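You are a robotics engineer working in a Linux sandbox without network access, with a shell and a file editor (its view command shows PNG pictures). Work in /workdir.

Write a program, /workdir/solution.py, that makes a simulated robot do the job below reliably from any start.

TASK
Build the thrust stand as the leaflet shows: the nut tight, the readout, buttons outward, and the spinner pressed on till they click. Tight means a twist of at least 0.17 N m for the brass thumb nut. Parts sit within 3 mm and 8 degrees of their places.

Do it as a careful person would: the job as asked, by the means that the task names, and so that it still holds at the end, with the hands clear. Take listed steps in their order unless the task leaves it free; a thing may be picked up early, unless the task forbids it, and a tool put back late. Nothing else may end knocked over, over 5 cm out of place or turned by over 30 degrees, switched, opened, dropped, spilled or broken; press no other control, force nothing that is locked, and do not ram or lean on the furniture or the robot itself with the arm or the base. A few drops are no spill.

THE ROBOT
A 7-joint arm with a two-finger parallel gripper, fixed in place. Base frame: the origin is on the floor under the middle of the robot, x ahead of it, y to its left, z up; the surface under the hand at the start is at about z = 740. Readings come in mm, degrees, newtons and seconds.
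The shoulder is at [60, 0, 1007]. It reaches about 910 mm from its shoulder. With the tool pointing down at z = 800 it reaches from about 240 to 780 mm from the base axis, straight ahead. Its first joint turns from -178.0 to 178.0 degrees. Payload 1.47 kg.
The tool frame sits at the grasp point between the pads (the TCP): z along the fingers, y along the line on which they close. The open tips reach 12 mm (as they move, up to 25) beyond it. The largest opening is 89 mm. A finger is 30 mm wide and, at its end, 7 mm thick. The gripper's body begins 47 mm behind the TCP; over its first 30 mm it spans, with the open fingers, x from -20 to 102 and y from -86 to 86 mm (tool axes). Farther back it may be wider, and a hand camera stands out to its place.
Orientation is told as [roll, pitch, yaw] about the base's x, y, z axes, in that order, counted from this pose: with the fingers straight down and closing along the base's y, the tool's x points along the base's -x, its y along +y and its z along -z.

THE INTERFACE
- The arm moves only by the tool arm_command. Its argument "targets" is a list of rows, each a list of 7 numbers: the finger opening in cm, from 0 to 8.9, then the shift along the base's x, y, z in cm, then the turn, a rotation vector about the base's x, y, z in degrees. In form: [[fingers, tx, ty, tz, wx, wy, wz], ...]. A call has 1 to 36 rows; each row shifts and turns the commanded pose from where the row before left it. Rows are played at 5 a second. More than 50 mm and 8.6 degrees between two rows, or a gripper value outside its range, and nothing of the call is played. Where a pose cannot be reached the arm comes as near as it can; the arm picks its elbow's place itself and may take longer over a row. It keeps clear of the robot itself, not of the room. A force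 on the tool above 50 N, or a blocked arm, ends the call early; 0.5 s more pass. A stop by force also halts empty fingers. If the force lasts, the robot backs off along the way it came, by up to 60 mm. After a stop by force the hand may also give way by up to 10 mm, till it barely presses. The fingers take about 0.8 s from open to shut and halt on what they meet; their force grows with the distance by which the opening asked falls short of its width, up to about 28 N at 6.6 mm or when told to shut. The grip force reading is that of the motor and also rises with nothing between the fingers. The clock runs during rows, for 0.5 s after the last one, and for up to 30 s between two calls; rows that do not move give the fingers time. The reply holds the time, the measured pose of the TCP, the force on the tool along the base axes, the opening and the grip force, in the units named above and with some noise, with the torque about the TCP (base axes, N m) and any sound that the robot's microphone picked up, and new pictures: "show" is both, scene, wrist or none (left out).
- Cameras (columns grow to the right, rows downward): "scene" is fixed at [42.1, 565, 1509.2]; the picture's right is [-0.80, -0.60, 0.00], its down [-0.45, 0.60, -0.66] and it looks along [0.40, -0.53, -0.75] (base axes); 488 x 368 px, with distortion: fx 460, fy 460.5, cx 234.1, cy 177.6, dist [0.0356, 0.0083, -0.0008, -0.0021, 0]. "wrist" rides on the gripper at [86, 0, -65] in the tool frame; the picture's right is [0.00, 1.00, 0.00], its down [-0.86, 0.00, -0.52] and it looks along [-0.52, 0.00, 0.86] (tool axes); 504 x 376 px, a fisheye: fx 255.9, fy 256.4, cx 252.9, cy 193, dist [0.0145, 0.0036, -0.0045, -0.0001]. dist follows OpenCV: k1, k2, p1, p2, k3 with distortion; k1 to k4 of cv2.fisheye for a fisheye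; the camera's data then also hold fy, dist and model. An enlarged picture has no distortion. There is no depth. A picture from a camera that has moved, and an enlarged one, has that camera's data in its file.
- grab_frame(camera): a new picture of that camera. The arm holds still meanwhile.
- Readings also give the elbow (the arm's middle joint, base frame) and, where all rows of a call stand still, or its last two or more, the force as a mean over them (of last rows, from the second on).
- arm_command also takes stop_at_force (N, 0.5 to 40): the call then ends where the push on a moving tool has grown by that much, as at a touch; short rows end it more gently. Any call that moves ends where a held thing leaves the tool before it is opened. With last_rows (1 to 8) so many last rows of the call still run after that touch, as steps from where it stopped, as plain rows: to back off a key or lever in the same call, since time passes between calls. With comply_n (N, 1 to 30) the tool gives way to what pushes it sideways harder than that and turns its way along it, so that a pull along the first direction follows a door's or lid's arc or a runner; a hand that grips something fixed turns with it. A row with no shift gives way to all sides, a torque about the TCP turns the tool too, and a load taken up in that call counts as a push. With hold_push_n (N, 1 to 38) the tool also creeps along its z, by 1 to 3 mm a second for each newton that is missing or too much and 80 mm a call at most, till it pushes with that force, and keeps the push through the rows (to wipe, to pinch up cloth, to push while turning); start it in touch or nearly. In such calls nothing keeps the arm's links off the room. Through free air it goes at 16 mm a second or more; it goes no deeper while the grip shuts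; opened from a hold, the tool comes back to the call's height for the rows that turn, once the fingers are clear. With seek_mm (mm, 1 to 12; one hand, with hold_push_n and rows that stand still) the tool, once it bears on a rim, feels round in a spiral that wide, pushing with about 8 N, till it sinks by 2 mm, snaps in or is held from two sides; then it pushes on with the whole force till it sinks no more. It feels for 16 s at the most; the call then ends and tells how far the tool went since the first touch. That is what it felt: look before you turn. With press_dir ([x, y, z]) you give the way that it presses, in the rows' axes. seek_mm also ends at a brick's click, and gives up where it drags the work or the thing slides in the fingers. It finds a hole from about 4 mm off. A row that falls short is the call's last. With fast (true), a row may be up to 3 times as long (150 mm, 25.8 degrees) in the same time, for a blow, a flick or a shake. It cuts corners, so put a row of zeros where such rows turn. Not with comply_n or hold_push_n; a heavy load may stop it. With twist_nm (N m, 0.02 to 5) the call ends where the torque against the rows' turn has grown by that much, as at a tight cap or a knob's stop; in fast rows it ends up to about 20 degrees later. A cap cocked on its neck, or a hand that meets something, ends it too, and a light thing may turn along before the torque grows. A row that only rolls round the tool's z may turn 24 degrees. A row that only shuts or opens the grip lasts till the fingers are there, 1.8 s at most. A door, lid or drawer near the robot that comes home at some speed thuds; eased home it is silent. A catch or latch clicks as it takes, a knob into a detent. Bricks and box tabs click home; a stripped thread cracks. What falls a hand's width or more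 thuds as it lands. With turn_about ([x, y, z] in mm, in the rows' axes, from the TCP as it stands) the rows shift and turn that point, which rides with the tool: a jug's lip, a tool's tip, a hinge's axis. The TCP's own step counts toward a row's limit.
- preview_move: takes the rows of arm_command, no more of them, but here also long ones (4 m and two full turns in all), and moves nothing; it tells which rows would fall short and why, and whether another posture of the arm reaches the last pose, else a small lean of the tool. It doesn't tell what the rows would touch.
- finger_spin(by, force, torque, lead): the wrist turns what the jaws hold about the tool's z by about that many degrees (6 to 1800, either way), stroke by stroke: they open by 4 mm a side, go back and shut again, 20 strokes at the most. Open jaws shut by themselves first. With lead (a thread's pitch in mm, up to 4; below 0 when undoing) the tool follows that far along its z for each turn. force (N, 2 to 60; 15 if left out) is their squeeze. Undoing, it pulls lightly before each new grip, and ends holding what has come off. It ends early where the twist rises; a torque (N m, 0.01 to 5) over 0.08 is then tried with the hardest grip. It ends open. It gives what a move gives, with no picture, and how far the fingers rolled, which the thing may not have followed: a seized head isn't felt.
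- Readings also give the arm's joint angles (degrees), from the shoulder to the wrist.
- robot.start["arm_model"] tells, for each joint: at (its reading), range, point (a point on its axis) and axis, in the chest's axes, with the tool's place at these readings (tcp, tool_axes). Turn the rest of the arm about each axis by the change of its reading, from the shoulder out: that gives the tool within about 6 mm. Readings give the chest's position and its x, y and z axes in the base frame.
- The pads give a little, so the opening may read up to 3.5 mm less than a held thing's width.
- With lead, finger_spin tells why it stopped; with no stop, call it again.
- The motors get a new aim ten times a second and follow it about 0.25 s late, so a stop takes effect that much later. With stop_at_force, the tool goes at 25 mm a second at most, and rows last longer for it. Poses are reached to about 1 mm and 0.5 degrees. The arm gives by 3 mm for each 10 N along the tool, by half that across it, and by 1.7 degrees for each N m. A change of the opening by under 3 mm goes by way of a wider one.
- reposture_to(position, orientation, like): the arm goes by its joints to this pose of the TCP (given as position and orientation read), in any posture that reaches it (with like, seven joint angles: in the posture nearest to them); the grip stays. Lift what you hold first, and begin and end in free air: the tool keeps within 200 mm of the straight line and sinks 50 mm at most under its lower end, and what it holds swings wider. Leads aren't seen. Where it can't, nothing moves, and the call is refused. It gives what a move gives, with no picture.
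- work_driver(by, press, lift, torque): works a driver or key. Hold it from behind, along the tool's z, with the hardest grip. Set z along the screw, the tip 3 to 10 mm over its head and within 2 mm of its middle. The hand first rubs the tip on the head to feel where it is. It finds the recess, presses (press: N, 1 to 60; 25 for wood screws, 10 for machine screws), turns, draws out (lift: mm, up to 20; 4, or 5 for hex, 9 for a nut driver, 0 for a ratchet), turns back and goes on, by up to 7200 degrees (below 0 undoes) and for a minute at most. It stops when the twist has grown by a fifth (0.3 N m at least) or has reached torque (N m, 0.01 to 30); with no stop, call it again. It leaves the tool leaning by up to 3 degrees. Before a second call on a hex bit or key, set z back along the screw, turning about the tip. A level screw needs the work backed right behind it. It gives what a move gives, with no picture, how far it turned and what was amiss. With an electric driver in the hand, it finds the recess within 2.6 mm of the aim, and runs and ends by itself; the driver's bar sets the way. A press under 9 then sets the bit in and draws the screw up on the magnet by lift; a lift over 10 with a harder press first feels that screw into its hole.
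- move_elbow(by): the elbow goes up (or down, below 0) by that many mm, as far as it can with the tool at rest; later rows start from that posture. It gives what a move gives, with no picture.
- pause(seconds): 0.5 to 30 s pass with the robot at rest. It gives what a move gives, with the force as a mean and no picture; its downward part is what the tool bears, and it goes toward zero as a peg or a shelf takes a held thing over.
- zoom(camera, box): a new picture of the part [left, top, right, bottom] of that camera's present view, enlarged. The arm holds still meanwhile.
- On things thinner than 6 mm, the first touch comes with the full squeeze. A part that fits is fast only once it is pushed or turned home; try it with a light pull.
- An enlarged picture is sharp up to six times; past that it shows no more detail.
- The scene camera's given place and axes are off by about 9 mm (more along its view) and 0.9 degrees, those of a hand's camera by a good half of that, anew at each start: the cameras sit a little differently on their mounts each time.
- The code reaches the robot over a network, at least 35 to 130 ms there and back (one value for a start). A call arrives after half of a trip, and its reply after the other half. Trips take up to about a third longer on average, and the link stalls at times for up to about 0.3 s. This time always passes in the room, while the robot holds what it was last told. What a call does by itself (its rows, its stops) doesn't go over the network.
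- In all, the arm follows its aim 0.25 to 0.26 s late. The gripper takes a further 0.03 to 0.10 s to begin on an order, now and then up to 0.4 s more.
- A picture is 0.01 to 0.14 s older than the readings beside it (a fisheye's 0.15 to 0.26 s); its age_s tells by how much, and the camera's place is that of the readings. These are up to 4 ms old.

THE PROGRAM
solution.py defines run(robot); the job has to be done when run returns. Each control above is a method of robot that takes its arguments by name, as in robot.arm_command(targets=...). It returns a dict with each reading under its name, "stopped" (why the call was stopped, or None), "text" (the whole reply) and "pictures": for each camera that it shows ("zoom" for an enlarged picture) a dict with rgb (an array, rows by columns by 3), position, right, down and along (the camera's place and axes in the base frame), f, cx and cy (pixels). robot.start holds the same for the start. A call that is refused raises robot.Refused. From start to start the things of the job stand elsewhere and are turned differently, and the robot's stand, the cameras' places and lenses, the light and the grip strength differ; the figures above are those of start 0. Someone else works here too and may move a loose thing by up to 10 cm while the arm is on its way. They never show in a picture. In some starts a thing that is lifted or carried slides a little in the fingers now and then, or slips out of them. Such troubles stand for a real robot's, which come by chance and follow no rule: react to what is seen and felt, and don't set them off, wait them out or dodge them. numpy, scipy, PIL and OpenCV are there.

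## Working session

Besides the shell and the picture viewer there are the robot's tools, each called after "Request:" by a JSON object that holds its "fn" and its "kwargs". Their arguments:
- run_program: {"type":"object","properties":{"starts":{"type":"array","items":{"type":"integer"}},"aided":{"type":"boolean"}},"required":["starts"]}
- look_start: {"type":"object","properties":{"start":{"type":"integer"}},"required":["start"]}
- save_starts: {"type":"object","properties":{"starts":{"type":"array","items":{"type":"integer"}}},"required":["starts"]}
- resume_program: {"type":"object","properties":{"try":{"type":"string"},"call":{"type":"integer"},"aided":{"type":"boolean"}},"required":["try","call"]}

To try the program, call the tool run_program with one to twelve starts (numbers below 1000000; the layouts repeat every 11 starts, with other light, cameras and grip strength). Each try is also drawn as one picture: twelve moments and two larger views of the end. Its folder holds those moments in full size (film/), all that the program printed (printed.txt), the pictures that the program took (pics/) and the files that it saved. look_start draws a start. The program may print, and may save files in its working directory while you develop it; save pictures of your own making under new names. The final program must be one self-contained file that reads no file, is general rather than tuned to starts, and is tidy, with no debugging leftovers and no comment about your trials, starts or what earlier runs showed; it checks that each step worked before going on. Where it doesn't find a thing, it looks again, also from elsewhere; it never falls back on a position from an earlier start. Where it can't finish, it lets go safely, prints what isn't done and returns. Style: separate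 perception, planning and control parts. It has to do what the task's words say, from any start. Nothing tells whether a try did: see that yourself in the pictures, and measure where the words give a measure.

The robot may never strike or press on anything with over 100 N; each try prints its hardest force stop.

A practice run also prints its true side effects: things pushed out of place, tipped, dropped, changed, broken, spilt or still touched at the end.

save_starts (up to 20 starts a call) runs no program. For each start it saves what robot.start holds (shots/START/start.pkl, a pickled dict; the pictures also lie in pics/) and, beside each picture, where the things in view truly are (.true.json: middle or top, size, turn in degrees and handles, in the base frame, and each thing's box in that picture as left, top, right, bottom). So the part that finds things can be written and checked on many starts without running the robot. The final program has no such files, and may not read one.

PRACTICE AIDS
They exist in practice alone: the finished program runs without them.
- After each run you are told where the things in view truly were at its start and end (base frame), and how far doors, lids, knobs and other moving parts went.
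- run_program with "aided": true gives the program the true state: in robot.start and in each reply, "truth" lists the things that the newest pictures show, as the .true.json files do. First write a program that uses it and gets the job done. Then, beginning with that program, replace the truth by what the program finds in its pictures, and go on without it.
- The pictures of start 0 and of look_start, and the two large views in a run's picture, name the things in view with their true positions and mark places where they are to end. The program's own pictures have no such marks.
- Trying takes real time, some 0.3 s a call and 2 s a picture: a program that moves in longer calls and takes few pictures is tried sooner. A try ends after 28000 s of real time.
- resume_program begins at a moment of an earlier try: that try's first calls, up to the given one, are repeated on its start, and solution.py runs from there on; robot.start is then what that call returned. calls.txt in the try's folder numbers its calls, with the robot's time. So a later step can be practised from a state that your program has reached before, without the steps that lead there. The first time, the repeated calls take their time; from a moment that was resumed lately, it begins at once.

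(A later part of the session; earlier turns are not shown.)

```bash
cd /workdir && cat src/d_see.py
```

```text
# ======================================================================================================
# Perception
# ======================================================================================================

def ramp(value, zero, one):
    return np.clip((value - zero) / (one - zero), 0, 1)


def colour_maps(rgb):
    """For each of COLOURS, how much each pixel is of that colour, from 0 to 1."""
    hue, saturation, value = cv2.split(cv2.cvtColor(cv2.GaussianBlur(rgb, (0, 0), 0.7) / 255, cv2.COLOR_RGB2HSV))

    def near(middle, width, paleness=0.35):
        vivid = ramp(saturation, paleness, 1.4 * paleness) * ramp(value, 0.08, 0.16)
        return ramp(np.abs(wrapped(hue - middle)), width + 5, width) * vivid

    return np.stack([near(45, 10), near(28, 10), near(-2, 12), near(105, 30), near(212, 18, 0.23),
                     ramp(value, 0.33, 0.23), ramp(saturation, 0.35, 0.25) * ramp(value, 0.3, 0.45)])


def unhidden(eye, points, blockers):
    """Which points can be seen from eye past the (shape, pose) pairs of blockers."""
    seen = np.ones(len(points), bool)
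    rays = points - eye
    lengths = (rays * rays).sum(1)
    for shape, frame in blockers:
        offset = apply(frame, shape.middle) - eye
        nearest = rays * np.clip(rays @ offset / lengths, 0, 1)[:, None] - offset
        close = seen & ((nearest * nearest).sum(1) < shape.radius ** 2)
        if close.any():
            local = inverse(frame)
            seen[close] = ~shape.hides(apply(local, eye), apply(local, points[close]))
    return seen


@dataclass
class Rig:
    """The true wrist camera as seen from the place that the robot gives for it."""
    correction: np.ndarray = field(default_factory=pose)


def given_tool(picture):
    """The tool's pose as it follows from the place that the robot gives for a wrist picture."""
    axes = Rotation.from_matrix(np.c_[picture["right"], picture["down"], picture["along"]]).as_matrix()
    return pose(axes, picture["position"]) @ inverse(CAMERA_IN_TOOL)


class View:
    """One enlarged picture of the wrist camera."""

    def __init__(self, picture, rig, opening):
        self.rgb = picture["rgb"].astype(np.float32)
        self.f, self.centre = picture["f"], np.array([picture["cx"], picture["cy"]])
        self.tool, self.rig = given_tool(picture), rig
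        self.given = self.tool @ CAMERA_IN_TOOL
        self.size = np.array(self.rgb.shape[1::-1])
        self.fingers = fingers_shape(round(opening))
        self._cache = {}

    @property
    def frame(self):
        return self.given @ self.rig.correction

    @property
    def eye(self):
        return self.frame[:3, 3]

    def _cached(self, key, make):
        if key not in self._cache:
            self._cache[key] = make()
        return self._cache[key]

    def project(self, points):
        """Pixels and depths of points."""
        local = apply(inverse(self.frame), points)
        depth = np.maximum(local[..., 2], 1.0)
        return local[..., :2] / depth[..., None] * self.f + self.centre, depth

    def sample(self, image, points, shifts):
        """The values of an image of this view at points, a row for each shift of them."""
        frame = self.frame
        points, shifts = (np.float32(some @ frame[:3, :3]) for some in (points - frame[:3, 3], shifts))
        x, y, depth = (shifts[:, None, axis] + points[:, axis] for axis in range(3))
        scale = np.float32(self.f) / np.maximum(depth, 1)
        return cv2.remap(image, x * scale + float(self.centre[0]), y * scale + float(self.centre[1]), cv2.INTER_LINEAR)

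    def rays(self, pixels):
        flat = (np.asarray(pixels, float) - self.centre) / self.f
        return unit(np.concatenate([flat, np.ones_like(flat[..., :1])], -1) @ self.frame[:3, :3].T)

    def on_level(self, pixels, z):
        """Where the rays of pixels meet the level z."""
        rays = self.rays(pixels)
        return self.eye + rays * ((z - self.eye[2]) / np.minimum(rays[..., 2:], -1e-3))

    def scale(self, point):
        """Pixels for each mm at a point."""
        return self.f / float(self.project(point)[1])

    def inside(self, pixels):
        return ((pixels > 3) & (pixels < self.size - 4)).all(-1)

    def sees(self, points, blockers=()):
        """Which points are in the picture and behind neither the fingers nor a (shape, pose) of blockers."""
        points = np.atleast_2d(points)
        pixels = self.project(points)[0]
        seen = self.inside(pixels)
        if np.any(seen):
            seen[seen] = unhidden(self.eye, points[seen], [(self.fingers, self.tool)] + list(blockers))
        return seen

    def blurred(self, sigma):
        sigma = round(sigma, 1)
        return self._cached(("blurred", sigma), lambda: cv2.GaussianBlur(self.rgb, (0, 0), sigma))

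    @property
    def colours(self):
        return self._cached("colours", lambda: colour_maps(self.rgb))

    def edge_field(self, sigma):
        """Thin edges, spread by sigma pixels: their strength, and their doubled direction as a vector."""
        sigma = 1.3 ** round(np.log(max(sigma, 0.9)) / np.log(1.3))
        thin = self._cached("edges", self._thin_edges)
        return self._cached(("field", sigma), lambda: cv2.GaussianBlur(thin, (0, 0), sigma) * (2.5 * sigma))

    def corners(self, sigma):
        """How strongly edges of more than one direction meet within about sigma pixels."""
        field = cv2.GaussianBlur(self._cached("edges", self._thin_edges), (0, 0), sigma) * sigma
        return field[..., 0] - np.hypot(field[..., 1], field[..., 2])

    def _thin_edges(self):
        image = self.blurred(1.0)
        dx, dy = (cv2.Sobel(image, cv2.CV_32F, *order, scale=1 / 8) for order in ((1, 0), (0, 1)))
        xx, yy, xy = (dx * dx).sum(2), (dy * dy).sum(2), (dx * dy).sum(2)
        angle = np.arctan2(2 * xy, xx - yy) / 2
        slope = np.sqrt(np.hypot(xx - yy, 2 * xy))
        columns, rows = np.meshgrid(*(np.arange(n, dtype=np.float32) for n in self.size))
        ahead, astern = (cv2.remap(slope, columns + s * np.cos(angle), rows + s * np.sin(angle), cv2.INTER_LINEAR)
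                         for s in (1, -1))
        strength = ramp(slope, 2.5, 9) * (slope >= ahead) * (slope > astern)
        return np.dstack([strength, strength * np.cos(2 * angle), strength * np.sin(2 * angle)]).astype(np.float32)


def agreement(shape, frame, views, blur, shifts=np.zeros((1, 3)), samples=90, blockers=()):
    """How well the views show a shape at a pose, from 0 to 1, for each shift of that pose.

    blur is how far, in mm, an edge may lie from where it is expected.
    """
    edge_sum, edge_count = np.zeros(len(shifts)), 0
    colour_sum, colour_count = np.zeros((len(COLOURS), len(shifts))), np.zeros((len(COLOURS), 1))
    middle = apply(frame, shape.middle)
    for view in views:
        eye = apply(inverse(frame), view.eye)
        (points, tangents), (spots, kinds) = shape.outline(eye, samples), shape.colours(eye)
        points, tangents, spots = apply(frame, points), tangents @ frame[:3, :3].T, apply(frame, spots)
        edges_seen, spots_seen = np.split(view.sees(np.r_[points, spots], blockers), [len(points)])
        if edges_seen.any():
            points, tangents = points[edges_seen], tangents[edges_seen]
            u, v = unit(view.project(points + 0.1 * tangents)[0] - view.project(points)[0]).T.astype(np.float32)
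            found = view.sample(view.edge_field(blur * view.scale(middle)), points, shifts)
            edge_sum += np.clip(found[..., 1] * (v * v - u * u) - found[..., 2] * (2 * u * v), 0, 1).sum(1)
            edge_count += len(points)
        for kind in np.unique(kinds[spots_seen]):
            these = spots[spots_seen & (kinds == kind)]
            colour_sum[kind] += view.sample(view.colours[kind], these, shifts).sum(1)
            colour_count[kind] += len(these)
    weight = np.minimum(colour_count, 6)
    shares = 0.1 + 0.9 * colour_sum / np.maximum(colour_count, 1)
    colour = np.exp((weight * np.log(shares)).sum(0) / (weight.sum() + 1))
    return edge_sum / (edge_count + 0.15 * samples) * colour ** 0.7


def match_edges(shape, frame, view, reach, blockers=()):
    """Finds the picture's edges within about reach mm of a shape's outline.

    Gives the outline's points, the normals of the planes through the eye and the edges found, the points'
    distances from those planes, and weights.
    """
    points, tangents = shape.outline(apply(inverse(frame), view.eye))
    points, tangents = apply(frame, points), tangents @ frame[:3, :3].T
    seen = view.sees(points, blockers)
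    if not seen.any():
        return np.zeros((0, 3)), np.zeros((0, 3)), np.zeros(0), np.zeros(0)
    points, tangents = points[seen], tangents[seen]
    pixels, depth = view.project(points)
    along = unit(view.project(points + 0.1 * tangents)[0] - pixels)
    across = along[:, ::-1] * (-1, 1)
    step = max(0.5, reach * view.f / np.median(depth) / 10)
    steps = np.arange(-12, 13)
    profile = 0
    for aside in (-2, 0, 2):
        at = (pixels + aside * step * along)[:, None] + step * steps[:, None] * across[:, None]
        at = at.astype(np.float32)
        profile = profile + cv2.remap(view.blurred(max(0.6, 0.7 * step)), at[..., 0], at[..., 1], cv2.INTER_LINEAR,
                                      borderMode=cv2.BORDER_REPLICATE) / 3
    slope = np.linalg.norm(profile[:, 2:] - profile[:, :-2], axis=2)
    before, here, after = slope[:, :-2], slope[:, 1:-1], slope[:, 2:]
    merit = np.sqrt(here) * (here >= after) * (here > before) * np.exp(-0.5 * (steps[2:-2] / 6) ** 2)
    best = (np.arange(len(points)), merit.argmax(1))
    fraction = 0.5 * (before - after)[best] / np.minimum((before - 2 * here + after)[best], -1e-6)
    found = pixels + (step * (steps[2:-2][best[1]] + np.clip(fraction, -1, 1)))[:, None] * across
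    normals = unit(np.cross(view.rays(found), view.rays(found + along)))
    return points, normals, ((points - view.eye) * normals).sum(1), ramp(here[best], 4, 20) * (merit[best] > 0)


def _motion_rows(points, normals, frame):
    """How the distances grow as the points shift along, and turn about, the axes of a frame."""
    axes = frame[:3, :3]
    return np.c_[normals @ axes, np.radians(np.cross(points - frame[:3, 3], normals)) @ axes]


def _robust_step(rows, distances, weights, reach, stiffness, so_far):
    """The least-squares step that passes over stray edges, with springs that resist the whole way so far."""
    step = np.zeros(rows.shape[1])
    for spread in (0.6, 0.45, 0.3, 0.25, 0.25):
        kept = weights / (1 + ((distances + rows @ step) / (spread * reach)) ** 2) ** 2
        normal = rows.T @ (rows * kept[:, None]) + np.diag(stiffness + 0.05)
        step = -np.linalg.solve(normal, rows.T @ (kept * distances) + stiffness * so_far)
    return step


SURE = 0.55
FAR = 30.0
UNKNOWN_HEADROOM = 290.0
LOOSE_HEADROOM = 88.0
GROUND_ALLOWANCE = 3.5
FREE = np.zeros(6)
LEVEL = np.array([0, 0, 0, 1e4, 1e4, 0])


def refine(shape, frame, views, reaches, stiffness=FREE, axes=np.eye(3), blockers=()):
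    """Moves a pose till the shape's outline lies on the edges of the views; stiffness is along axes."""
    so_far = np.zeros(6)
    for reach in reaches:
        pivot = pose(axes, apply(frame, shape.middle))
        matches = [match_edges(shape, frame, view, reach, blockers) for view in views]
        points, normals, distances, weights = (np.concatenate(column) for column in zip(*matches))
        step = _robust_step(_motion_rows(points, normals, pivot), distances, weights, reach, stiffness, so_far)
        frame = nudged(pivot, step) @ inverse(pivot) @ frame
        so_far += step
    return frame


def grid(reach, step, heights=(0,)):
    line = np.arange(-round(reach / step), round(reach / step) + 1) * step
    return np.array([(x, y, z) for x in line for y in line for z in heights], float)


def best_shift(shape, frame, views, blur, shifts, blockers=()):
    """The best agreement among shifts of a pose, and that pose."""
    scores = agreement(shape, frame, views, blur, shifts, blockers=blockers)
    return float(scores.max()), shifted(frame, shifts[scores.argmax()])


def ranked(results):
    return sorted(results, key=lambda result: -result[0])


def quality(shape, frame, views, blockers=(), blur=0.6):
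    """The agreement of a fitted pose, with its edges held to about half a millimetre."""
    return float(agreement(shape, frame, views, blur, samples=250, blockers=blockers)[0])


def turned_about(frame, pivot, rotation):
    return pose(rotation, pivot - rotation @ pivot) @ frame


def calibrate(rig, base, views):
    """Corrects the camera's mount from views of the level base, and gives the base's pose."""
    fits = []
    for view in views:
        shifts = grid(15, 1.5) @ view.frame[:3, :3].T
        fit = best_shift(BASE, base, [view], 2.0, shifts)[1]
        fits.append(refine(BASE, fit, [view], (4, 3, 2, 1.5, 1.2), np.array([0, 0, 0, 1, 1, 1.0])))
    for reach in (1.5, 1.2, 0.8, 0.8):
        matches = []
        for view, fit in zip(views, fits):
            points, normals, _, weights = match_edges(BASE, fit, view, reach)
            matches.append((apply(inverse(fit), points), normals @ view.frame[:3, :3], weights))
        for spread in (12, 4, reach):
            rows, distances = [], []
            for view, (points, normals, _) in zip(views, matches):
                points, normals = apply(base, points), normals @ view.frame[:3, :3].T
                rows.append(np.c_[_motion_rows(points, normals, base), -_motion_rows(points, normals, view.frame)])
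                distances.append(((points - view.eye) * normals).sum(1))
            weights = np.concatenate([match[2] for match in matches])
            step = _robust_step(np.vstack(rows), np.concatenate(distances), weights, spread,
                                np.r_[LEVEL, FREE], np.zeros(12))
            base, rig.correction = nudged(base, step[:6]), nudged(rig.correction, step[6:])
        fits = [base] * len(views)
    return turned_about(base, base[:3, 3], aligning(base[:3, 2], Z))


class Floor:
    """A level grid over all that the arm can reach, onto which pictures are laid."""
    STEP = 5.0

    def __init__(self, views, z, blockers=()):
        xs, ys = np.arange(100, 1100, self.STEP), np.arange(-900, 900, self.STEP)
        self.points = np.dstack(np.meshgrid(xs, ys, indexing="ij") + (np.full((len(xs), len(ys)), float(z)),))
        flat = self.points.reshape(-1, 3)
        self.views = views
        self.seen = [view.sees(flat, blockers).reshape(self.points.shape[:2]) for view in views]
        self.pixels = [view.project(self.points)[0].astype(np.float32) for view in views]

    def mean(self, image_of):
        """The mean over the views of image_of(view, pixels for each mm)."""
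        total = 0
        for view, seen, pixels in zip(self.views, self.seen, self.pixels):
            image = image_of(view, view.scale(view.on_level(view.size / 2, self.points[0, 0, 2])))
            total = total + seen * cv2.remap(image, pixels[..., 0], pixels[..., 1], cv2.INTER_LINEAR)
        return total / (np.sum(self.seen, 0) + 0.2)

    def colour(self, name, spread):
        index = COLOURS.index(name)
        return self.mean(lambda view, scale: cv2.GaussianBlur(view.colours[index], (0, 0), spread * scale))

    def peaks(self, scores, apart, least):
        """The points of the local maxima of scores, the highest first."""
        size = 2 * int(apart / self.STEP) + 1
        top = (scores >= cv2.dilate(scores, np.ones((size, size), np.uint8))) & (scores > least)
        return self.points[top][np.argsort(-scores[top])]


def nearest_views(views, point, count, blockers=()):
    """Up to count views that show a point, those that show it best first."""
    around = point + grid(12, 12)
    merits = [(view.sees(around, blockers).mean() * view.scale(point), index) for index, view in enumerate(views)]
    return [views[index] for merit, index in ranked(merits)[:count] if merit > 0]


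def find_base(views, table):
    """The pose of the base, found by its blue plate, or None."""
    floor, fits = Floor(views, table + 23), []
    for spot in floor.peaks(floor.colour("blue", 45), 100, 0.15)[:2]:
        near = nearest_views(views, spot, 4)
        starts = [pose(turn(Z * yaw), (spot[0], spot[1], table + BOARD_THICKNESS)) for yaw in range(0, 360, 6)]
        frame = ranked(best_shift(BASE, start, near, 4, grid(36, 4)) for start in starts)[0][1]
        frame = refine(BASE, frame, near, (9, 7, 5, 4), LEVEL)
        fits.append((quality(BASE, frame, near, blur=3), frame))
    fits = ranked(fits)
    return fits[0][1] if fits and fits[0][0] > 0.25 else None


def settle_flat(shape, frame, z, views, blockers):
    """The (quality, pose) of a big thing that stands level at a height, near a pose."""
    frame = shifted(frame, Z * (z - frame[2, 3]))
    turns = [turned_about(frame, apply(frame, shape.middle), turn(Z * yaw)) for yaw in (-2, -1, 0, 1, 2)]
    frame = ranked(best_shift(shape, start, views, 2.5, grid(20, 2.5), blockers) for start in turns)[0][1]
    frame = refine(shape, frame, views, (5, 3, 2), LEVEL + 1e4 * np.eye(6)[2], blockers=blockers)
    return quality(shape, frame, views, blockers, blur=2), frame


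def find_flat(shape, starts, views, reach, blockers):
    """The (quality, pose) of a big thing that stands level within reach of one of the starts."""
    results = ranked(best_shift(shape, start, views, 7, grid(reach, 9), blockers) for start in starts)
    return ranked(settle_flat(shape, frame, frame[2, 3], views, blockers) for _, frame in results[:3])[0]


def find_board(views, base):
    starts = [base @ pose(turn(Z * yaw)) for yaw in range(-12, 13, 3)]
    return find_flat(BOARD, starts, views, 90, [(BASE, base)])[1]


def find_leaflet(views, base):
    """The pose of the leaflet, which leans behind the board, or None."""
    places = product(range(-20, 21, 4), (-120, 0, 120))
    starts = [base @ pose(turn(Z * yaw), (x, 250, -BOARD_THICKNESS)) for yaw, x in places]
    score, frame = find_flat(LEAFLET, starts, views, 100, ())
    return frame if score > 0.2 else None


def find_clutter(views, table, blockers):
    """The points of the table that are covered by coloured things too big to be parts of the kit."""
    floor = Floor(views, table + CLUTTER_HEIGHT / 2, blockers)
    cover = floor.mean(lambda view, _: view.colours[:COLOURS.index("blue")].max(0))
    discs = [cv2.getStructuringElement(cv2.MORPH_ELLIPSE, (size, size)) for size in (3, 13)]
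    mask = cv2.morphologyEx((cover > 0.4).astype(np.uint8), cv2.MORPH_CLOSE, discs[0])
    for contour in cv2.findContours(mask, cv2.RETR_EXTERNAL, cv2.CHAIN_APPROX_SIMPLE)[0]:
        cv2.drawContours(mask, [contour], 0, 1, cv2.FILLED)
    points = floor.points[cv2.morphologyEx(mask, cv2.MORPH_OPEN, discs[1]) > 0]
    return cKDTree(points[:, :2]) if len(points) else None


def likely_spots(part, floor):
    """Where a part may lie, the likeliest first: by its colour, or by edges alone where it has none."""
    spread = 0.5 * part.shape.radius
    if part.colour:
        scores = floor.colour(part.colour, spread)
    else:
        scores = floor.mean(lambda view, scale: np.sqrt(np.abs(view.corners(max(spread * 0.7, 9) * scale))))
    return floor.peaks(scores, 20, 0.03)


def resting(shape, up, yaw, point):
    """The pose of a shape that lies with its direction up on top, its middle over a point of a surface."""
    rotation = turn(Z * yaw) @ aligning(up, Z)
    middle = rotation @ shape.middle
    return pose(rotation, (point[0] - middle[0], point[1] - middle[1], point[2] - (shape.points @ up).min()))


def rest_of(part, frame):
    """The direction of the part, in its own frame, that would be on top if it lay level."""
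    up = frame[2, :3]
    if part.turns == 0 and abs(up[2]) < 0.7:
        return unit(up * (1, 1, 0))
    return max((X, -X, Y, -Y, Z, -Z), key=lambda direction: direction @ up)


def levelled(part, frame):
    """The pose turned about the part's middle till it lies level."""
    return turned_about(frame, apply(frame, part.shape.middle), aligning(frame[:3, :3] @ rest_of(part, frame), Z))


def rough_poses(part, point, levels, views, reach, blockers, rests):
    """(Agreement, pose) of a part that rests on one of levels within reach of a point, the best first."""
    shape, results = part.shape, []
    blur = float(np.clip(shape.radius / 9, 1.5, 3))
    shifts = grid(reach, 1.3 * blur, np.subtract(levels, levels[0]))
    for up in rests:
        span = 360 if abs(up[2]) < 0.99 else 360 / part.turns if part.turns else 1
        for yaw in np.arange(0, span, 10 if shape.radius > 25 else 15):
            frame = resting(shape, up, yaw, (point[0], point[1], levels[0]))
            results.append(best_shift(shape, frame, views, blur, shifts, blockers))
    return ranked(results)


def polish(part, frame, views, blockers, reaches=(3, 2, 1.3, 0.8, 0.8)):
    """Fits a part both level and freely, and gives the quality and pose of the one that the views bear out."""
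    free = refine(part.shape, frame, views, reaches, blockers=blockers)
    level = refine(part.shape, levelled(part, free), views, reaches[1:], LEVEL, blockers=blockers)
    free_quality, level_quality = (quality(part.shape, fit, views, blockers) for fit in (free, level))
    return (free_quality, free) if free_quality > level_quality + 0.05 else (level_quality, level)


def exact_pose(part, rough, views, blockers):
    """The best (quality, pose) that grows out of rough poses when the part may also lie aslant."""
    shape, seeds, fits = part.shape, [], []
    for _, frame in rough:
        if len(seeds) < 4 and all(np.linalg.norm(turn_of(frame[:3, :3] @ s[:3, :3].T)) > 25 for s in seeds):
            seeds.append(frame)
    blur = float(np.clip(shape.radius / 15, 1, 1.5))
    shifts = grid(3.5 * blur, 1.2 * blur, np.arange(-3, 4) * 1.2 * blur)
    for seed in seeds:
        leans = [turned_about(seed, apply(seed, shape.middle), turn(lean)) for lean in grid(12, 12)]
        fits.append(ranked(best_shift(shape, lean, views, blur, shifts, blockers) for lean in leans)[0])
    fits = ranked(fits)
    return ranked(polish(part, frame, views, blockers) for score, frame in fits if score > 0.75 * fits[0][0])[0]


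@dataclass
class Scene:
    """What is known of the work place.

    places holds the poses of the parts that have been seen; headroom is the height over the table that
    the hand keeps on its way, for the sake of what has not been seen or has been moved since.
    """
    table: float = TABLE_HEIGHT
    base: np.ndarray = None
    board: np.ndarray = None
    leaflet: np.ndarray = None
    clutter: cKDTree = None
    headroom: float = UNKNOWN_HEADROOM
    places: dict = field(default_factory=dict)
    fitted: list = field(default_factory=list)

    def things(self, skip=None):
        """The (shape, pose) of all that stands on the board or the table."""
        things = [(part.shape, frame) for part, frame in self.places.items() if part is not skip]
        return [thing for thing in [(BASE, self.base), (LEAFLET, self.leaflet)] + things if thing[1] is not None]

    def middle(self, part):
        return apply(self.places[part], part.shape.middle)

    def levels(self, part, point, radius):
        """The heights at which a part may rest within radius of a point."""
        if self.is_over_seat(part, point, 12) and point[2] > self.seats(part)[0][2, 3]:
            return list(self.seats(part)[0][2, 3] + np.arange(0, part.entry + 2, 4.0))
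        levels, covered = [], False
        for shape, frame, top in ((BASE, self.base, BASE_THICKNESS), (BOARD, self.board, 0.0)):
            outside = np.max(np.abs(apply(inverse(frame), point) - shape.middle)[:2] - (shape.high - shape.middle)[:2])
            if outside < radius and not covered:
                levels.append(self.base[2, 3] + top)
            covered |= outside < -radius
        return levels + [self.table] * (not covered)

    def clearance(self, points, radii=0.0, skip=None):
        """The least room, up to FAR, between balls and all but the part skip.

        The table and the board count as a little farther off, since a light touch of them does no harm.
        """
        radii = np.broadcast_to(radii, len(points))
        least = min(FAR, (points[:, 2] - radii).min() - self.table + GROUND_ALLOWANCE)
        for shape, frame in self.things(skip) + [(BOARD, self.board)] * (self.board is not None):
            local = apply(inverse(frame), points)
            near = np.maximum(shape.low - local, local - shape.high).max(1) < FAR + radii
            if near.any():
                room = (shape.distance(local[near]) - radii[near]).min()
                least = min(least, room + GROUND_ALLOWANCE * (shape is BOARD))
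        above = points[:, 2] - radii - self.table - CLUTTER_HEIGHT
        low = above < FAR
        if self.clutter is not None and low.any():
            aside = self.clutter.query(points[low, :2], distance_upper_bound=FAR + LINK_RADIUS)[0] - radii[low]
            least = min(least, np.maximum(aside, above[low]).min())
        return float(least)

    def seats(self, part):
        """The poses at which a part sits right, on its parent as that was last seen."""
        carrier = self.base if part.parent is None else self.places[part.parent]
        rotation = carrier[:3, :3] if part.turns == 4 else self.base[:3, :3]
        count = part.turns or 12
        return [pose(rotation @ turn(Z * 360 * index / count), apply(carrier, part.place)) for index in range(count)]

    def is_over_seat(self, part, point, within):
        """Whether a point is over or under the middle of a part's seat, once that seat has been built."""
        if part.parent is not None and part.parent not in self.fitted:
            return False
        return np.linalg.norm((apply(self.seats(part)[0], part.shape.middle) - point)[:2]) < within

    def misfit(self, part):
        """How far a part is from its seat: sideways, upward, and in degrees."""
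        frame, seats = self.places[part], self.seats(part)
        offset = frame[:3, 3] - seats[0][:3, 3]
        angle = (min(np.linalg.norm(turn_of(frame[:3, :3] @ seat[:3, :3].T)) for seat in seats) if part.turns
                 else angle_between(frame[:3, 2], Z))
        return float(np.linalg.norm(offset[:2])), float(offset[2]), float(angle)

    def is_taken(self, point, skip):
        """Whether a known thing other than the part skip stands at a point."""
        if self.clutter is not None and self.clutter.query(point[:2])[0] < 10:
            return True
        return any(shape.distance(apply(inverse(frame), [point - 8 * Z]))[0] < 6
                   for shape, frame in self.things(skip) if shape is not BASE)


def sight_part(part, floor, scene, tried=()):
    """The (quality, pose) of the best match for a part in wide views, away from the points tried."""
    blockers = scene.things(part)
    spots = [spot for spot in likely_spots(part, floor)
             if not scene.is_taken(spot, part) and all(np.linalg.norm((spot - point)[:2]) > 25 for point in tried)]
    best = (0.0, None)
    for spot in spots[:3 if part.colour else 8]:
        views = nearest_views(floor.views, spot, 3, blockers)
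        best = ranked([best, fit_part(part, spot, 10 + 0.25 * part.shape.radius, views, scene, 0.75 * best[0])])[0]
        if best[0] > SURE:
            break
    return best


def fit_part(part, point, reach, views, scene, least=0.0):
    """The best (quality, pose) of a part that rests within reach of a point; it is tried upright first."""
    blockers, levels = scene.things(part), scene.levels(part, point, part.shape.radius + reach)
    best = (0.0, None)
    for rests in (part.rests[:1], part.rests[1:]):
        rough = rough_poses(part, point, levels, views, reach, blockers, rests)
        if rough and rough[0][0] > max(least, 0.75 * best[0], 0.12):
            fit = exact_pose(part, rough, views, blockers)
            best = fit if fit[0] > 1.1 * best[0] else best
        if best[0] > SURE:
            break
    return best


def held_pose(part, expected, view):
    """The (quality, pose) of a part between the pads, where it can only have slid or swung along them."""
    shape, axes = part.shape, view.tool[:3, :3]
    pad = apply(view.tool, Z * 18)
    shifts = grid(12, 1.2)[:, [0, 2, 1]] @ axes.T
    swings = [turned_about(expected, pad, turn(axes[:, 1] * angle)) for angle in range(-30, 31, 3)]
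    found = ranked(best_shift(shape, swing, [view], 1.0, shifts) for swing in swings)[0][1]
    stiffness = np.array([0.3, 100, 0.3, 100, 0.1, 5])
    fits = [refine(shape, start, [view], (1.5, 1, 0.7, 0.5), stiffness, axes) for start in (expected, found)]
    scores = [quality(shape, fit, [view], blur=0.4) for fit in fits]
    index = int(scores[1] > scores[0] + 0.04)
    return scores[index], fits[index]
```

```bash
cd /workdir && cat src/e_plan.py
```

```text
# ======================================================================================================
# Planning
# ======================================================================================================

STANDOFF = 55.0
LIFT = 45.0
STRAIGHTEST_ELBOW = 45.0
SIGHT = turn(-Y * (CAMERA_TILT - 6)) @ Z


class Chain:
    """The arm's joints and links, from the model that the robot gives."""

    def __init__(self, start):
        model = start["arm_model"]
        chest = pose(np.transpose(start["chest axes"]), start["chest position"])
        self.at, self.limits = np.array(model["at"]), np.array(model["range"])
        self.points, self.axes = apply(chest, model["point"]), unit(model["axis"]) @ chest[:3, :3].T
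        self.tool = chest @ pose(np.transpose(model["tool_axes"]), model["tcp"])
        self.shoulder = self.points[0]
        stretched = np.where(np.arange(7) == 3, STRAIGHTEST_ELBOW, self.at)
        self.span = np.linalg.norm(self.forward(stretched)[1][5] - self.shoulder)
        wrist = apply(inverse(self.tool), self.points[5])
        self.wrist_back, self.wrist_aside = -wrist[2], np.linalg.norm(wrist[:2])

    def forward(self, angles):
        """The tool's pose, and a point and the direction of each joint's axis."""
        frame, points, axes = np.eye(4), [], []
        for point, axis, rotation in zip(self.points, self.axes, turn(self.axes * (angles - self.at)[:, None])):
            points.append(frame[:3, :3] @ point + frame[:3, 3])
            axes.append(frame[:3, :3] @ axis)
            frame = turned_about(np.eye(4), points[-1], frame[:3, :3] @ rotation @ frame[:3, :3].T) @ frame
        return frame @ self.tool, np.array(points), np.array(axes)

    def azimuth(self, point):
        return heading(point - self.shoulder)

    def yaw_of(self, tool, last_joint=0.0):
        """The tool's turn about the vertical, counted on past a full turn as the last joint allows."""
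        yaw = turn_of(aligning(tool[:3, 2], -Z) @ tool[:3, :3] @ TOOL_DOWN)[2]
        middle = self.azimuth(tool[:3, 3]) - 180 - last_joint
        return middle + wrapped(yaw - middle)

    def spans(self, tools):
        """Whether the arm is long enough for a pose, or for each of many."""
        axis = tools[..., :3, 2]
        offset = tools[..., :3, 3] - self.wrist_back * axis - self.shoulder
        aside = np.linalg.norm(np.cross(offset, axis), axis=-1) - self.wrist_aside
        return np.hypot((offset * axis).sum(-1), aside) < self.span

    def solve(self, tool, angles=None):
        """Joint angles that reach a pose with the elbow high and some room left at every joint, or None."""
        if not self.spans(tool):
            return None
        if angles is None:
            azimuth = self.azimuth(tool[:3, 3])
            angles = np.array([azimuth, 15, 0, 100, 0, 50, azimuth - self.yaw_of(tool) - 180])
        for _ in range(30):
            frame, points, axes = self.forward(angles)
            error = np.r_[tool[:3, 3] - frame[:3, 3], 4 * turn_of(tool[:3, :3] @ frame[:3, :3].T)]
            if np.linalg.norm(error) < 1.5:
                inside = (angles > self.limits[:, 0] + 8) & (angles < self.limits[:, 1] - 8)
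                return angles if inside.all() and angles[3] > STRAIGHTEST_ELBOW and abs(angles[2]) < 30 else None
            rates = np.r_[np.radians(np.cross(axes, frame[:3, 3] - points)).T, 4 * axes.T]
            reluctance = np.diag([0.02, 0.02, 1.0, 0.02, 0.05, 0.02, 0.02])
            step = np.linalg.solve(rates.T @ rates + reluctance, rates.T @ error - 0.03 * np.eye(7)[2] * angles[2])
            angles = angles + step / max(1, np.abs(step).max() / 25)
        return None

    def links(self, angles):
        """The middles of balls that cover the forearm and the wrist."""
        frame, points, _ = self.forward(angles)
        corners = [points[3], points[5], apply(frame, -245 * Z), apply(frame, -170 * Z)]
        return np.concatenate([np.linspace(a, b, count) for a, b, count in zip(corners, corners[1:], (7, 2, 2))])

    def way(self, start, goal, fractions, last_joint=0.0):
        """Poses along the straight way from start to goal, turning the way round that the last joint can go."""
        ends = [np.r_[frame[:3, 3], turn_of(aligning(-Z, frame[:3, 2])), self.yaw_of(frame, joint)]
                for frame, joint in ((start, last_joint), (goal, 0.0))]
        if abs(wrapped(ends[1][6] - ends[0][6])) < 3 and abs(last_joint) > 120:
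            ends[1][6] = ends[0][6] + wrapped(ends[1][6] - ends[0][6])
        states = ends[0] + np.outer(fractions, ends[1] - ends[0])
        return [pose(turn(state[3:6]) @ turn(Z * state[6]) @ TOOL_DOWN, state[:3]) for state in states]

    def effort(self, start, goal, last_joint=0.0):
        """How far, in mm, and by how many degrees the tool has to go from start to goal."""
        poses = self.way(start, goal, np.linspace(0, 1, 5), last_joint)
        degrees = sum(np.linalg.norm(turn_of(b[:3, :3] @ a[:3, :3].T)) for a, b in zip(poses, poses[1:]))
        return float(np.linalg.norm(goal[:3, 3] - start[:3, 3])), float(degrees)


@dataclass
class Load:
    """A part in the fingers, with its pose in the tool's frame."""
    part: Part
    frame: np.ndarray
    width: float


@dataclass
class Move:
    """A way to take a part: the tool's pose in the part's frame, and where the part is to go."""
    grip: np.ndarray
    width: float
    opening: float
    goal: np.ndarray
    fits: bool


class Grips:
    """All the ways to hold a part: the tool's poses in its frame, with their widths and costs."""

    def __init__(self, part):
        tools, widths, costs = [], [], []
        for hold, side in product(part.holds, (1, -1)):
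            y = side * hold.axis
            for z in turn(np.outer(np.arange(0, 360, 7.5), y)) @ (X if abs(y[2]) > 0.5 else -Z):
                x = np.cross(y, z)
                for aside, deeper in product((0, 6, -6, 10, -10), (0, 4, -1.5)):
                    origin = hold.spot - z * (tip_reach(hold.width) - hold.depth - deeper) - x * aside
                    tools.append(pose(np.c_[x, y, z], origin))
                    widths.append(hold.width)
                    costs.append(hold.cost + 0.2 * aside ** 2 + (6 if deeper else 0))
        self.part, self.tools, self.widths, self.costs = part, np.array(tools), np.array(widths), np.array(costs)

    def tilts(self, up):
        """The tool's angles from the vertical when the part's direction up is on top."""
        return np.degrees(np.arccos(np.clip(-self.tools[:, :3, 2] @ up, -1, 1)))

    def over_ground(self, up):
        """How far the hand's lowest corners stay over a flat surface under the part."""
        heights = np.zeros(len(self.tools))
        for width in np.unique(self.widths):
            these = self.widths == width
            corners = np.concatenate([box_surface(middle, np.array(size), 1e3)
                                      for middle, size in finger_boxes(width) + BODY_BOXES])
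            heights[these] = (up @ self.tools[these, :3, :3] @ corners.T).min(1) + self.tools[these, :3, 3] @ up
        return heights - (self.part.shape.points @ up).min()

    def usable(self, up):
        return (self.tilts(up) < 68) & (self.over_ground(up) > -1)

    def turns_needed(self, up):
        """How many times the part has to be put down before it stands upright, 3 for more than twice."""
        if up[2] > 0.9:
            return 0
        usable = self.usable(up)
        after = [stand for stand in self.part.stands if (usable & self.usable(stand)).any()]
        if any(stand[2] > 0.9 for stand in after):
            return 1
        return 2 if any((self.usable(stand) & self.usable(Z)).any() for stand in after) else 3


grips_of = cache(Grips)


class Planner:
    """Chooses poses and ways that the arm can reach without touching what the scene holds."""

    def __init__(self, chain, scene):
        self.chain, self.scene = chain, scene

    def _hand(self, tool, opening, load=None):
        points, radii = hand_points(round(opening))
        if load:
            held = apply(load.frame, load.part.shape.points[::3])
            points, radii = np.r_[points, held], np.r_[radii, np.zeros(len(held))]
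        return apply(tool, points), radii

    def clearance(self, tools, opening, skip=None, load=None, least=-np.inf):
        """The least room around the hand and the arm along poses; it stops counting once that is under least."""
        room = min(self.scene.clearance(*self._hand(tools[0], opening, load), skip), FAR)
        angles = None
        for index, tool in enumerate(tools):
            if index:
                room = min(room, self.scene.clearance(*self._hand(tool, opening, load), skip))
            if room < least:
                break
            angles = self.chain.solve(tool, angles)
            if angles is None:
                return -np.inf
            room = min(room, self.scene.clearance(self.chain.links(angles), LINK_RADIUS, skip))
        return room

    def raised(self, tool, opening, load, extra):
        """The pose over tool that keeps the headroom, drawn toward the arm as far as its reach needs."""
        lowest = self._hand(tool, opening, load)[0][:, 2].min()
        tool = shifted(tool, Z * max(0.0, self.scene.table + self.scene.headroom + extra - lowest))
        inward = -facing(self.chain.azimuth(tool[:3, 3]))
        for pull in range(0, 200, 25):
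            if self.chain.solve(shifted(tool, pull * inward)) is not None:
                return shifted(tool, pull * inward)
        return tool

    def route(self, start, goal, opening, load, last_joint):
        """The corners of a clear way from start to goal, the lowest one found, or None."""
        skip = load.part if load else None
        ends = min(self.scene.clearance(*self._hand(tool, opening, load), skip) for tool in (start, goal))
        for extra, inward in product((0, 40, 80, 130, 190), (False, True)):
            corners = [self.raised(tool, opening, load, extra) for tool in (start, goal)]
            if inward:
                middle = self.chain.way(*corners, [0.5], last_joint)[0]
                middle[:2, 3] = (self.chain.shoulder + 430 * facing(self.chain.azimuth(middle[:3, 3])))[:2]
                corners.insert(1, self.raised(middle, opening, load, extra))
            corners.append(goal)
            legs = zip([start] + corners, corners, [last_joint, last_joint] + [0.0] * 2)
            needs = [min(8.0, ends - 1)] + [14.0] * (len(corners) - 2) + [min(8.0, ends - 1)]
            if all(self._leg_is_clear(*leg, opening, load, need) for leg, need in zip(legs, needs)):
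                return corners
        return None

    def _leg_is_clear(self, start, goal, last_joint, opening, load, need):
        length, degrees = self.chain.effort(start, goal, last_joint)
        if length + degrees < 1:
            return True
        count = 2 + int(length / 25 + degrees / 12)
        tools = self.chain.way(start, goal, np.arange(1, count + 1) / count, last_joint)
        skip = load.part if load else None
        if abs(last_joint) > 140:
            awkward = [tool for tool in tools[:-1] if self.chain.solve(tool) is None]
            if any(self.scene.clearance(*self._hand(tool, opening, load), skip) < need for tool in awkward):
                return False
            tools = tools[len(awkward):]
        return self.clearance(tools, opening, skip, load, need) >= need

    def viewpoints(self, point, distance, cost_of, skip=None):
        """Tool poses that give a free view of a point, the cheapest by cost_of(tool, roll, pitch) first."""
        options = []
        for roll, pitch, farther in product(range(20, 341, 20), (25, 12, 0, -12, -25), (0, 50, 110)):
            rotation = turn(Z * (self.chain.azimuth(point) - roll)) @ turn(Y * pitch) @ TOOL_DOWN
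            tool = pose(rotation, point - rotation @ ((distance + farther) * SIGHT + CAMERA_IN_TOOL[:3, 3]))
            options.append((-cost_of(tool, roll, pitch) - 2 * farther, tool))
        around = point + grid(10, 10)
        for _, tool in ranked(options):
            lowest = self._hand(tool, MAX_OPENING)[0][:, 2].min()
            if (lowest > self.scene.table + self.scene.headroom - 10
                    and unhidden((tool @ CAMERA_IN_TOOL)[:3, 3], around, self.scene.things(skip)).mean() > 0.7
                    and self.clearance([tool], MAX_OPENING, least=16) >= 16):
                yield tool

    def opening_for(self, part, frame, grip, width, need):
        """The opening with which the hand gets to a grip, and lifts the part, with need to spare, or None."""
        tool, closed = frame @ grip, round(width + 1)
        if part.shape.distance(apply(grip, hand_points(closed)[0])).min() < 0:
            return None
        if self.clearance([tool, shifted(tool, Z * LIFT / 2), shifted(tool, Z * LIFT)], closed, part, least=need) < need:
            return None
        approach = [tool @ pose(origin=-Z * back) for back in (0, 15, 32, STANDOFF)]
        for opening in np.minimum(width + np.array([18, 13, 9, 6]), MAX_OPENING):
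            if opening - width >= min(2 * need, MAX_OPENING - width):
                if self.clearance(approach, opening, part, least=need) >= need:
                    return float(opening)
        return None

    def can_leave(self, part, goal, grip, width, need):
        """Whether the hand can bring a part down to goal, open, and draw back."""
        tool = goal @ grip
        opening = min(width + 10, MAX_OPENING)
        back = [tool @ pose(origin=-Z * distance) for distance in (0, 25, STANDOFF)]
        return all(self.clearance(tools, wide, part, least=need) >= need
                   for tools, wide in ((back, opening), ([tool, shifted(tool, Z * (LIFT + part.entry))], width)))

    def seat_for(self, part, grip, width, near, need=2.5):
        """The seat that the hand can serve with a grip with the least turn from the pose near, or None."""
        def cost(seat):
            yaw = self.chain.yaw_of(seat @ grip)
            return abs(yaw - self.chain.yaw_of(near)) + 1.5 * abs(self.chain.azimuth(seat[:3, 3]) - yaw - 180)

        seats = sorted(self.scene.seats(part), key=cost)
        return next((seat for seat in seats if self.can_leave(part, seat, grip, width, need)), None)

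    def free_spots(self, part, near):
        """Places on the board, in easy reach, with the most room around them."""
        spots = []
        for spot in apply(self.scene.board, grid(240, 20)):
            border = np.min(np.divide(BOARD_SIZE, 2) - np.abs(apply(inverse(self.scene.board), spot)[:2]))
            reach = np.linalg.norm((spot - self.chain.shoulder)[:2])
            if border > part.shape.radius and 300 < reach < 660:
                room = min(shape.distance(apply(inverse(frame), [spot + 10 * Z]))[0]
                           for shape, frame in self.scene.things(part))
                if room > part.shape.radius + 12:
                    spots.append((min(room, 100) - 0.1 * abs(reach - 540) - 0.05 * np.linalg.norm(spot - near), spot))
        chosen = []
        for _, spot in ranked(spots):
            if len(chosen) < 3 and all(np.linalg.norm(spot - other) > 80 for other in chosen):
                chosen.append(spot)
        return chosen

    def stand_for(self, part, up, grip, width, spots, need=2.5):
        """A pose on one of spots, with the direction up on top, at which a grip can leave a part, or None."""
        for swing, spot in product((0, 30, -30, 60, -60, 90, -90, 135, -135, 180), spots):
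            tool = resting(part.shape, up, 0, spot) @ grip
            leaning = angle_between(tool[:3, 2], -Z) > 5
            yaw = self.chain.azimuth(spot) + swing - heading(tool[:3, 2] if leaning else tool[:3, 0])
            goal = resting(part.shape, up, yaw, spot)
            if self.can_leave(part, goal, grip, width, need):
                return goal
        return None

    def next_move(self, part, failed):
        """The next move that brings a part nearer to its seat, or None; failed lists tool poses to avoid.

        A part that cannot be taken from straight above is first put down where, and as, it can be.
        """
        frame, grips = self.scene.places[part], grips_of(part)
        up, spots = frame[2, :3], self.free_spots(part, frame[:3, 3])
        costs = grips.costs + 0.01 * grips.tilts(up) ** 2
        for index, grip in enumerate(grips.tools if failed else ()):
            costs[index] += 60 * sum(np.abs(frame @ grip - tool)[:3].max(0) @ (3, 3, 3, 0.1) < 1.5 for tool in failed)
        usable, slant = grips.usable(up) & self.chain.spans(frame @ grips.tools), grips.tilts(Z)
        turns = grips.turns_needed(rest_of(part, frame))
        stands = sorted(part.stands + (rest_of(part, frame),) * (turns > 0), key=grips.turns_needed)
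        plans = [(None, usable & (slant < 1))]
        plans += [(stand, usable & grips.usable(stand)) for stand in stands if grips.turns_needed(stand) <= turns]
        plans.insert(2, (None, usable & (slant >= 1) & (slant < 95) & (not part.thread)))
        for (stand, allowed), need in product(plans, (5.0, 2.5)):
            total = costs + 0.01 * grips.tilts(Z if stand is None else stand) ** 2
            for index in [index for index in np.argsort(total) if allowed[index]][:400]:
                grip, width = grips.tools[index], grips.widths[index]
                opening = self.opening_for(part, frame, grip, width, need)
                if opening:
                    goal = (self.seat_for(part, grip, width, frame @ grip) if stand is None
                            else self.stand_for(part, stand, grip, width, spots))
                    if goal is not None:
                        return Move(grip, width, opening, goal, stand is None)
        return None
```

```bash
cd /workdir && sed -n 1,300p src/f_act.py
```

```text
# ======================================================================================================
# Control
# ======================================================================================================

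class Trouble(Exception):
    """A step did not go as planned."""


class Arm:
    """Moves the tool by poses, in the base frame as the wrist camera gives it."""
    ROWS_IN_CALL = 36
    GIVE = 0.3

    def __init__(self, robot):
        self.robot, self.reading, self.chain, self.rig = robot, robot.start, Chain(robot.start), Rig()
        self.biases, self.sounds = [], []
        self._note_bias(robot.start["pictures"]["wrist"])
        self.aim, self.grip = self.tool, min(self.opening, MAX_OPENING)

    def _read_tool(self):
        rotation = Rotation.from_euler("xyz", self.reading["orientation"], degrees=True).as_matrix()
        return pose(rotation @ TOOL_DOWN, self.reading["position"])

    def _note_bias(self, picture):
        seen, read = given_tool(picture), self._read_tool()
        self.biases.append(np.r_[seen[:3, 3] - read[:3, 3], turn_of(seen[:3, :3] @ read[:3, :3].T)])

    @property
    def tool(self):
        bias, read = np.median(self.biases, 0), self._read_tool()
        return pose(turn(bias[3:]) @ read[:3, :3], read[:3, 3] + bias[:3])

    @property
    def opening(self):
        return self.reading["gripper_width"]

    @property
    def angles(self):
        return np.array(self.reading["joint angles"])

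    @property
    def is_holding(self):
        return self.grip == 0 and self.opening > 5

    def _note(self, reply):
        self.reading = reply
        if reply.get("heard"):
            self.sounds.append(str(reply["heard"]))
        if reply["stopped"]:
            self.aim = self.tool
        return reply["stopped"]

    def _play(self, poses, **options):
        """Goes through poses, one for each row; gives the reason if that was stopped."""
        for first in range(0, len(poses), self.ROWS_IN_CALL):
            rows = []
            for target in poses[first:first + self.ROWS_IN_CALL]:
                shift, rotation = target[:3, 3] - self.aim[:3, 3], target[:3, :3] @ self.aim[:3, :3].T
                rows.append(np.round(np.r_[self.grip / 10, shift / 10, turn_of(rotation)], 5).tolist())
                self.aim = target
            stopped = self._note(self.robot.arm_command(targets=rows, **options))
            if stopped:
                return stopped
        return None

    def _eased(self, start, goal, step, last_joint):
        length, degrees = self.chain.effort(start, goal, last_joint)
        if length + degrees < 0.05:
            return []
        count = int(np.ceil(max(length / step, degrees / 7.5))) + 2
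        speeds = np.minimum(3, np.minimum(np.arange(count) + 1, count - np.arange(count)))
        return self.chain.way(start, goal, np.cumsum(speeds) / speeds.sum(), last_joint)

    def travel(self, corners, step=45.0, opening=None):
        """Goes through free air by corners and comes to rest; the opening changes after the first leg."""
        legs = [self._eased(start, goal, step, joint) for start, goal, joint
                in zip([self.aim] + corners, corners, [self.angles[6]] * 2 + [0.0] * len(corners))]
        stopped = None
        if opening is not None and abs(opening - self.grip) > 0.5:
            stopped, self.grip = self._play(legs.pop(0)), opening
        stopped = stopped or self._play(sum(legs, []) + [corners[-1]] * 2)
        if stopped:
            raise Trouble(stopped)
        self.settle(2.5)

    def settle(self, tolerance):
        """Takes out what the tool is short of its aim."""
        target = self.aim
        for _ in range(4):
            tool = self.tool
            off = np.linalg.norm(turn_of(target[:3, :3] @ tool[:3, :3].T))
            if np.linalg.norm(target[:3, 3] - tool[:3, 3]) < tolerance and off < 0.5 * tolerance:
                break
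            self.aim = tool
            stopped = self._play(self._eased(tool, target, 10, self.angles[6]) + [target])
            if stopped:
                raise Trouble(stopped)

    def feel(self, goal, force, step=2.0):
        """Goes slowly toward goal till the tool meets a force; tells whether it met one."""
        count = max(1, int(np.ceil(self.chain.effort(self.aim, goal, self.angles[6])[0] / step)))
        stopped = self._play(self.chain.way(self.aim, goal, np.arange(1, count + 1) / count, self.angles[6]),
                             stop_at_force=force)
        if stopped and "force" not in stopped:
            raise Trouble(stopped)
        return bool(stopped)

    def push(self, force, rows=6, **options):
        """Presses straight down with a force for some rows, then eases off."""
        self._play([self.aim] * rows, hold_push_n=force, press_dir=[0, 0, -1], **options)
        pressed, bearing = self.tool, self.reading["wrist_force"][2]
        self.aim = shifted(pressed, -Z * self.GIVE * bearing)
        if bearing > 2:
            self._play([pressed] * 2)

        """Opens the fingers to a width, or shuts them with their full force at 0."""
        self.grip = float(opening)
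        self._play([self.aim] * 2)

    def spin(self, degrees, lead, torque):
        """Screws what is between the fingers; tells whether the twist rose to torque."""
        stopped = self._note(self.robot.finger_spin(by=degrees, force=15, torque=torque, lead=lead))
        self.aim, self.grip = self.tool, self.opening
        return bool(stopped) and "twist" in stopped

    def raise_elbow(self):
        """Brings the elbow back up if the arm has let it sink."""
        angles = self.chain.solve(self.tool)
        sunk = 0 if angles is None else self.chain.forward(angles)[1][3, 2] - self.reading["elbow"][2]
        if sunk > 15:
            with suppress(self.robot.Refused):
                self._note(self.robot.move_elbow(by=float(sunk + 10)))

    def reposture(self, goal):
        """Goes by the joints to a pose in wide free air, in the posture that the plans count on."""
        angles = self.chain.solve(goal)
        orientation = Rotation.from_matrix(goal[:3, :3] @ TOOL_DOWN).as_euler("xyz", degrees=True)
        with suppress(self.robot.Refused):
            self._note(self.robot.reposture_to(position=goal[:3, 3].tolist(), orientation=orientation.tolist(),
                                               like=angles.tolist()))
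            self.aim = self.tool

    def picture(self, point, radius):
        """An enlarged wrist picture of what lies within radius of a point."""
        lens = self.robot.start["pictures"]["wrist"]
        height, width = lens["rgb"].shape[:2]
        local = apply(inverse(self.tool @ CAMERA_IN_TOOL @ self.rig.correction), point)
        middle = (lens["cx"], lens["cy"]) + lens["f"] * np.radians(angle_between(local, Z)) * unit(local[:2])
        half = int(np.clip(lens["f"] * np.arctan(radius / np.linalg.norm(local)), 42, height / 2 - 1))
        left, top = (int(np.clip(at - half, 0, size - 2 * half)) for at, size in zip(middle, (width, height)))
        picture = self.robot.zoom(camera="wrist", box=[left, top, left + 2 * half, top + 2 * half])["pictures"]["zoom"]
        self._note_bias(picture)
        return View(picture, self.rig, self.opening)


class Eyes:
    """Takes the pictures that keep the scene up to date."""
    WIDE = 420.0
    CLOSE = 195.0
    CREDIBLE = 0.33

    def __init__(self, arm, scene, planner):
        self.arm, self.scene, self.planner = arm, scene, planner
        self.floor, self.close_views = None, {}

    def go(self, goal, opening=None, load=None):
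        """Takes the hand to a pose by a clear way."""
        width = load.width if load else opening
        corners = self.planner.route(self.arm.tool, goal, width, load, self.arm.angles[6])
        if corners is None:
            raise Trouble("there is no clear way")
        self.arm.travel(corners, 30.0 if load else 45.0, opening)
        self.arm.raise_elbow()

    def look(self, point, radius, distance, wish, skip=None):
        """A view of a point from the free viewpoint that suits wish(sight, roll, pitch) best, or None."""
        start = self.arm.tool
        yaw = self.arm.chain.yaw_of(start, self.arm.angles[6])

        def cost(tool, roll, pitch):
            swing = abs(self.arm.chain.azimuth(point) - roll - yaw)
            return wish(tool[:3, :3] @ SIGHT, roll, pitch) + 0.3 * swing + 0.1 * np.linalg.norm((tool - start)[:3, 3])

        for tool in islice(self.planner.viewpoints(point, distance, cost, skip), 4):
            with suppress(Trouble):
                self.go(tool, MAX_OPENING)
                return self.arm.picture(point, radius)
        return None

    def overlook(self, points, slant=0.0):
        """Wide views from above onto points."""
        def wish(sight, *_):
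            return 3 * abs(angle_between(sight, -Z) - slant)

        return [view for point in points if (view := self.look(point, 240, self.WIDE, wish))]

    def whole_table(self, offset=0):
        rows = ((-90 - offset, range(360 + offset, -400 - offset, -180)), (130 + offset, range(-360, 400, 180)))
        return apply(self.scene.base, [(x, y, 0) for y, xs in rows for x in xs])

    def survey(self):
        """Finds the base, the board, the leaflet and the parts, and corrects the camera's mount on the way."""
        scene, views = self.scene, []
        for azimuth in (15, -25, 55, 0, 35, -60):
            views += self.overlook([self.arm.chain.shoulder * (1, 1, 0) + 500 * facing(azimuth) + scene.table * Z])
            scene.base = find_base(views, scene.table)
            if scene.base is not None:
                break
        else:
            raise Trouble("the base is not to be seen")
        views += self.overlook(self.whole_table())
        scene.base = refine(BASE, scene.base, nearest_views(views, scene.base[:3, 3], 6), (12, 9, 7, 5, 4), LEVEL)
        scene.leaflet = find_leaflet(views, scene.base)
        scene.headroom = LOOSE_HEADROOM if scene.leaflet is not None else UNKNOWN_HEADROOM / 2
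        self.calibrate()
        if scene.leaflet is not None:
            scene.leaflet = settle_flat(LEAFLET, scene.leaflet, scene.table, views, ())[1]
        scene.board = find_board(views, scene.base)
        scene.clutter = find_clutter(views, scene.table, scene.things())
        self.take_stock(views)

    def calibrate(self):
        scene = self.scene
        stances = [(90, 25), (90, -12), (180, 0), (270, -12), (270, 25), (330, 0)]
        if self.arm.angles[6] > 0:
            stances = [(360 - roll, pitch) for roll, pitch in stances]
        views = [self.look(apply(scene.base, 20 * Z), 105, 230,
                           lambda _, roll, pitch: 2 * abs(roll - stance[0]) + 6 * abs(pitch - stance[1]))
                 for stance in stances]
        views = [view for view in views if view]
        scene.base = calibrate(self.arm.rig, scene.base, views)
        scene.table = scene.base[2, 3] - BOARD_THICKNESS
        if quality(BASE, scene.base, views) < self.CREDIBLE:
            raise Trouble("the base does not look as it should")

    def take_stock(self, views):
        """Looks in wide views for the loose parts that are unknown or no longer where they were."""
        scene = self.scene
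        self.floor = Floor(views, scene.table + 20, scene.things()[:2])
        for part in sorted(STEPS, key=lambda part: (not part.colour, -part.shape.radius)):
            if part in scene.places:
                near = nearest_views(views, scene.middle(part), 3, scene.things(part))
                if (part in scene.fitted or len(near) < 2
                        or quality(part.shape, scene.places[part], near, scene.things(part), 2.0) > 0.3):
                    continue
            score, frame = sight_part(part, self.floor, scene)
            if score > 0.25:
                self.place(part, frame)

    def place(self, part, frame, views=()):
        self.scene.places[part], self.close_views[part] = frame, list(views)

    def close_look(self, part, point, others):
        """A near view of a part from another side than the views others."""
        def wish(sight, *_):
            apart = [angle_between(sight, point - view.eye) for view in others]
            return 2 * abs(angle_between(sight, -Z) - 32) + 8 * sum(max(0.0, 48 - angle) for angle in apart)

        return self.look(point, part.shape.radius + 24, self.CLOSE, wish, part)

    def inspect(self, part, views=()):
        """Measures a part from near; tells whether it is about where it was thought to be."""
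        scene, views, point = self.scene, list(views), self.scene.middle(part)
        for count in (2, 3):
            for _ in range(count - len(views)):
                views += filter(None, [self.close_look(part, point, views)])
            if not views:
                return False
            score, frame = polish(part, scene.places[part], views, scene.things(part))
            if score < SURE or not self.close_views.get(part):
                found = fit_part(part, point, 14, views, scene)
                score, frame = found if found[0] > score + 0.02 else (score, frame)
            if score > SURE or score < 0.7 * self.CREDIBLE:
                break
        if score > self.CREDIBLE:
            self.place(part, frame, views)
        return score > self.CREDIBLE

    def locate(self, part):
        """Measures a part; if it is not where it was, looks around there and then over the whole table."""
        scene, tried = self.scene, []
        last = scene.middle(part) if part in scene.places else None
        for attempt in range(8):
            if part in scene.places:
                if self.inspect(part):
                    return
                tried += [scene.middle(part)] * (attempt > 0)
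                del scene.places[part]
            if attempt == 0 and last is not None:
                around = [(*(last + 80 * facing(angle))[:2], scene.table) for angle in (45, 135, 225, 315)]
                self.take_stock(self.overlook(np.array(around)))
            elif attempt in (2, 5):
                tried.clear()
                self.take_stock(self.overlook(self.whole_table(40 * attempt - 80), 5.0 * attempt))
            else:
                score, frame = sight_part(part, self.floor, scene, tried)
                if score > 0.15:
                    self.place(part, frame)
        raise LookupError(f"the {part.name} is not to be found")
```

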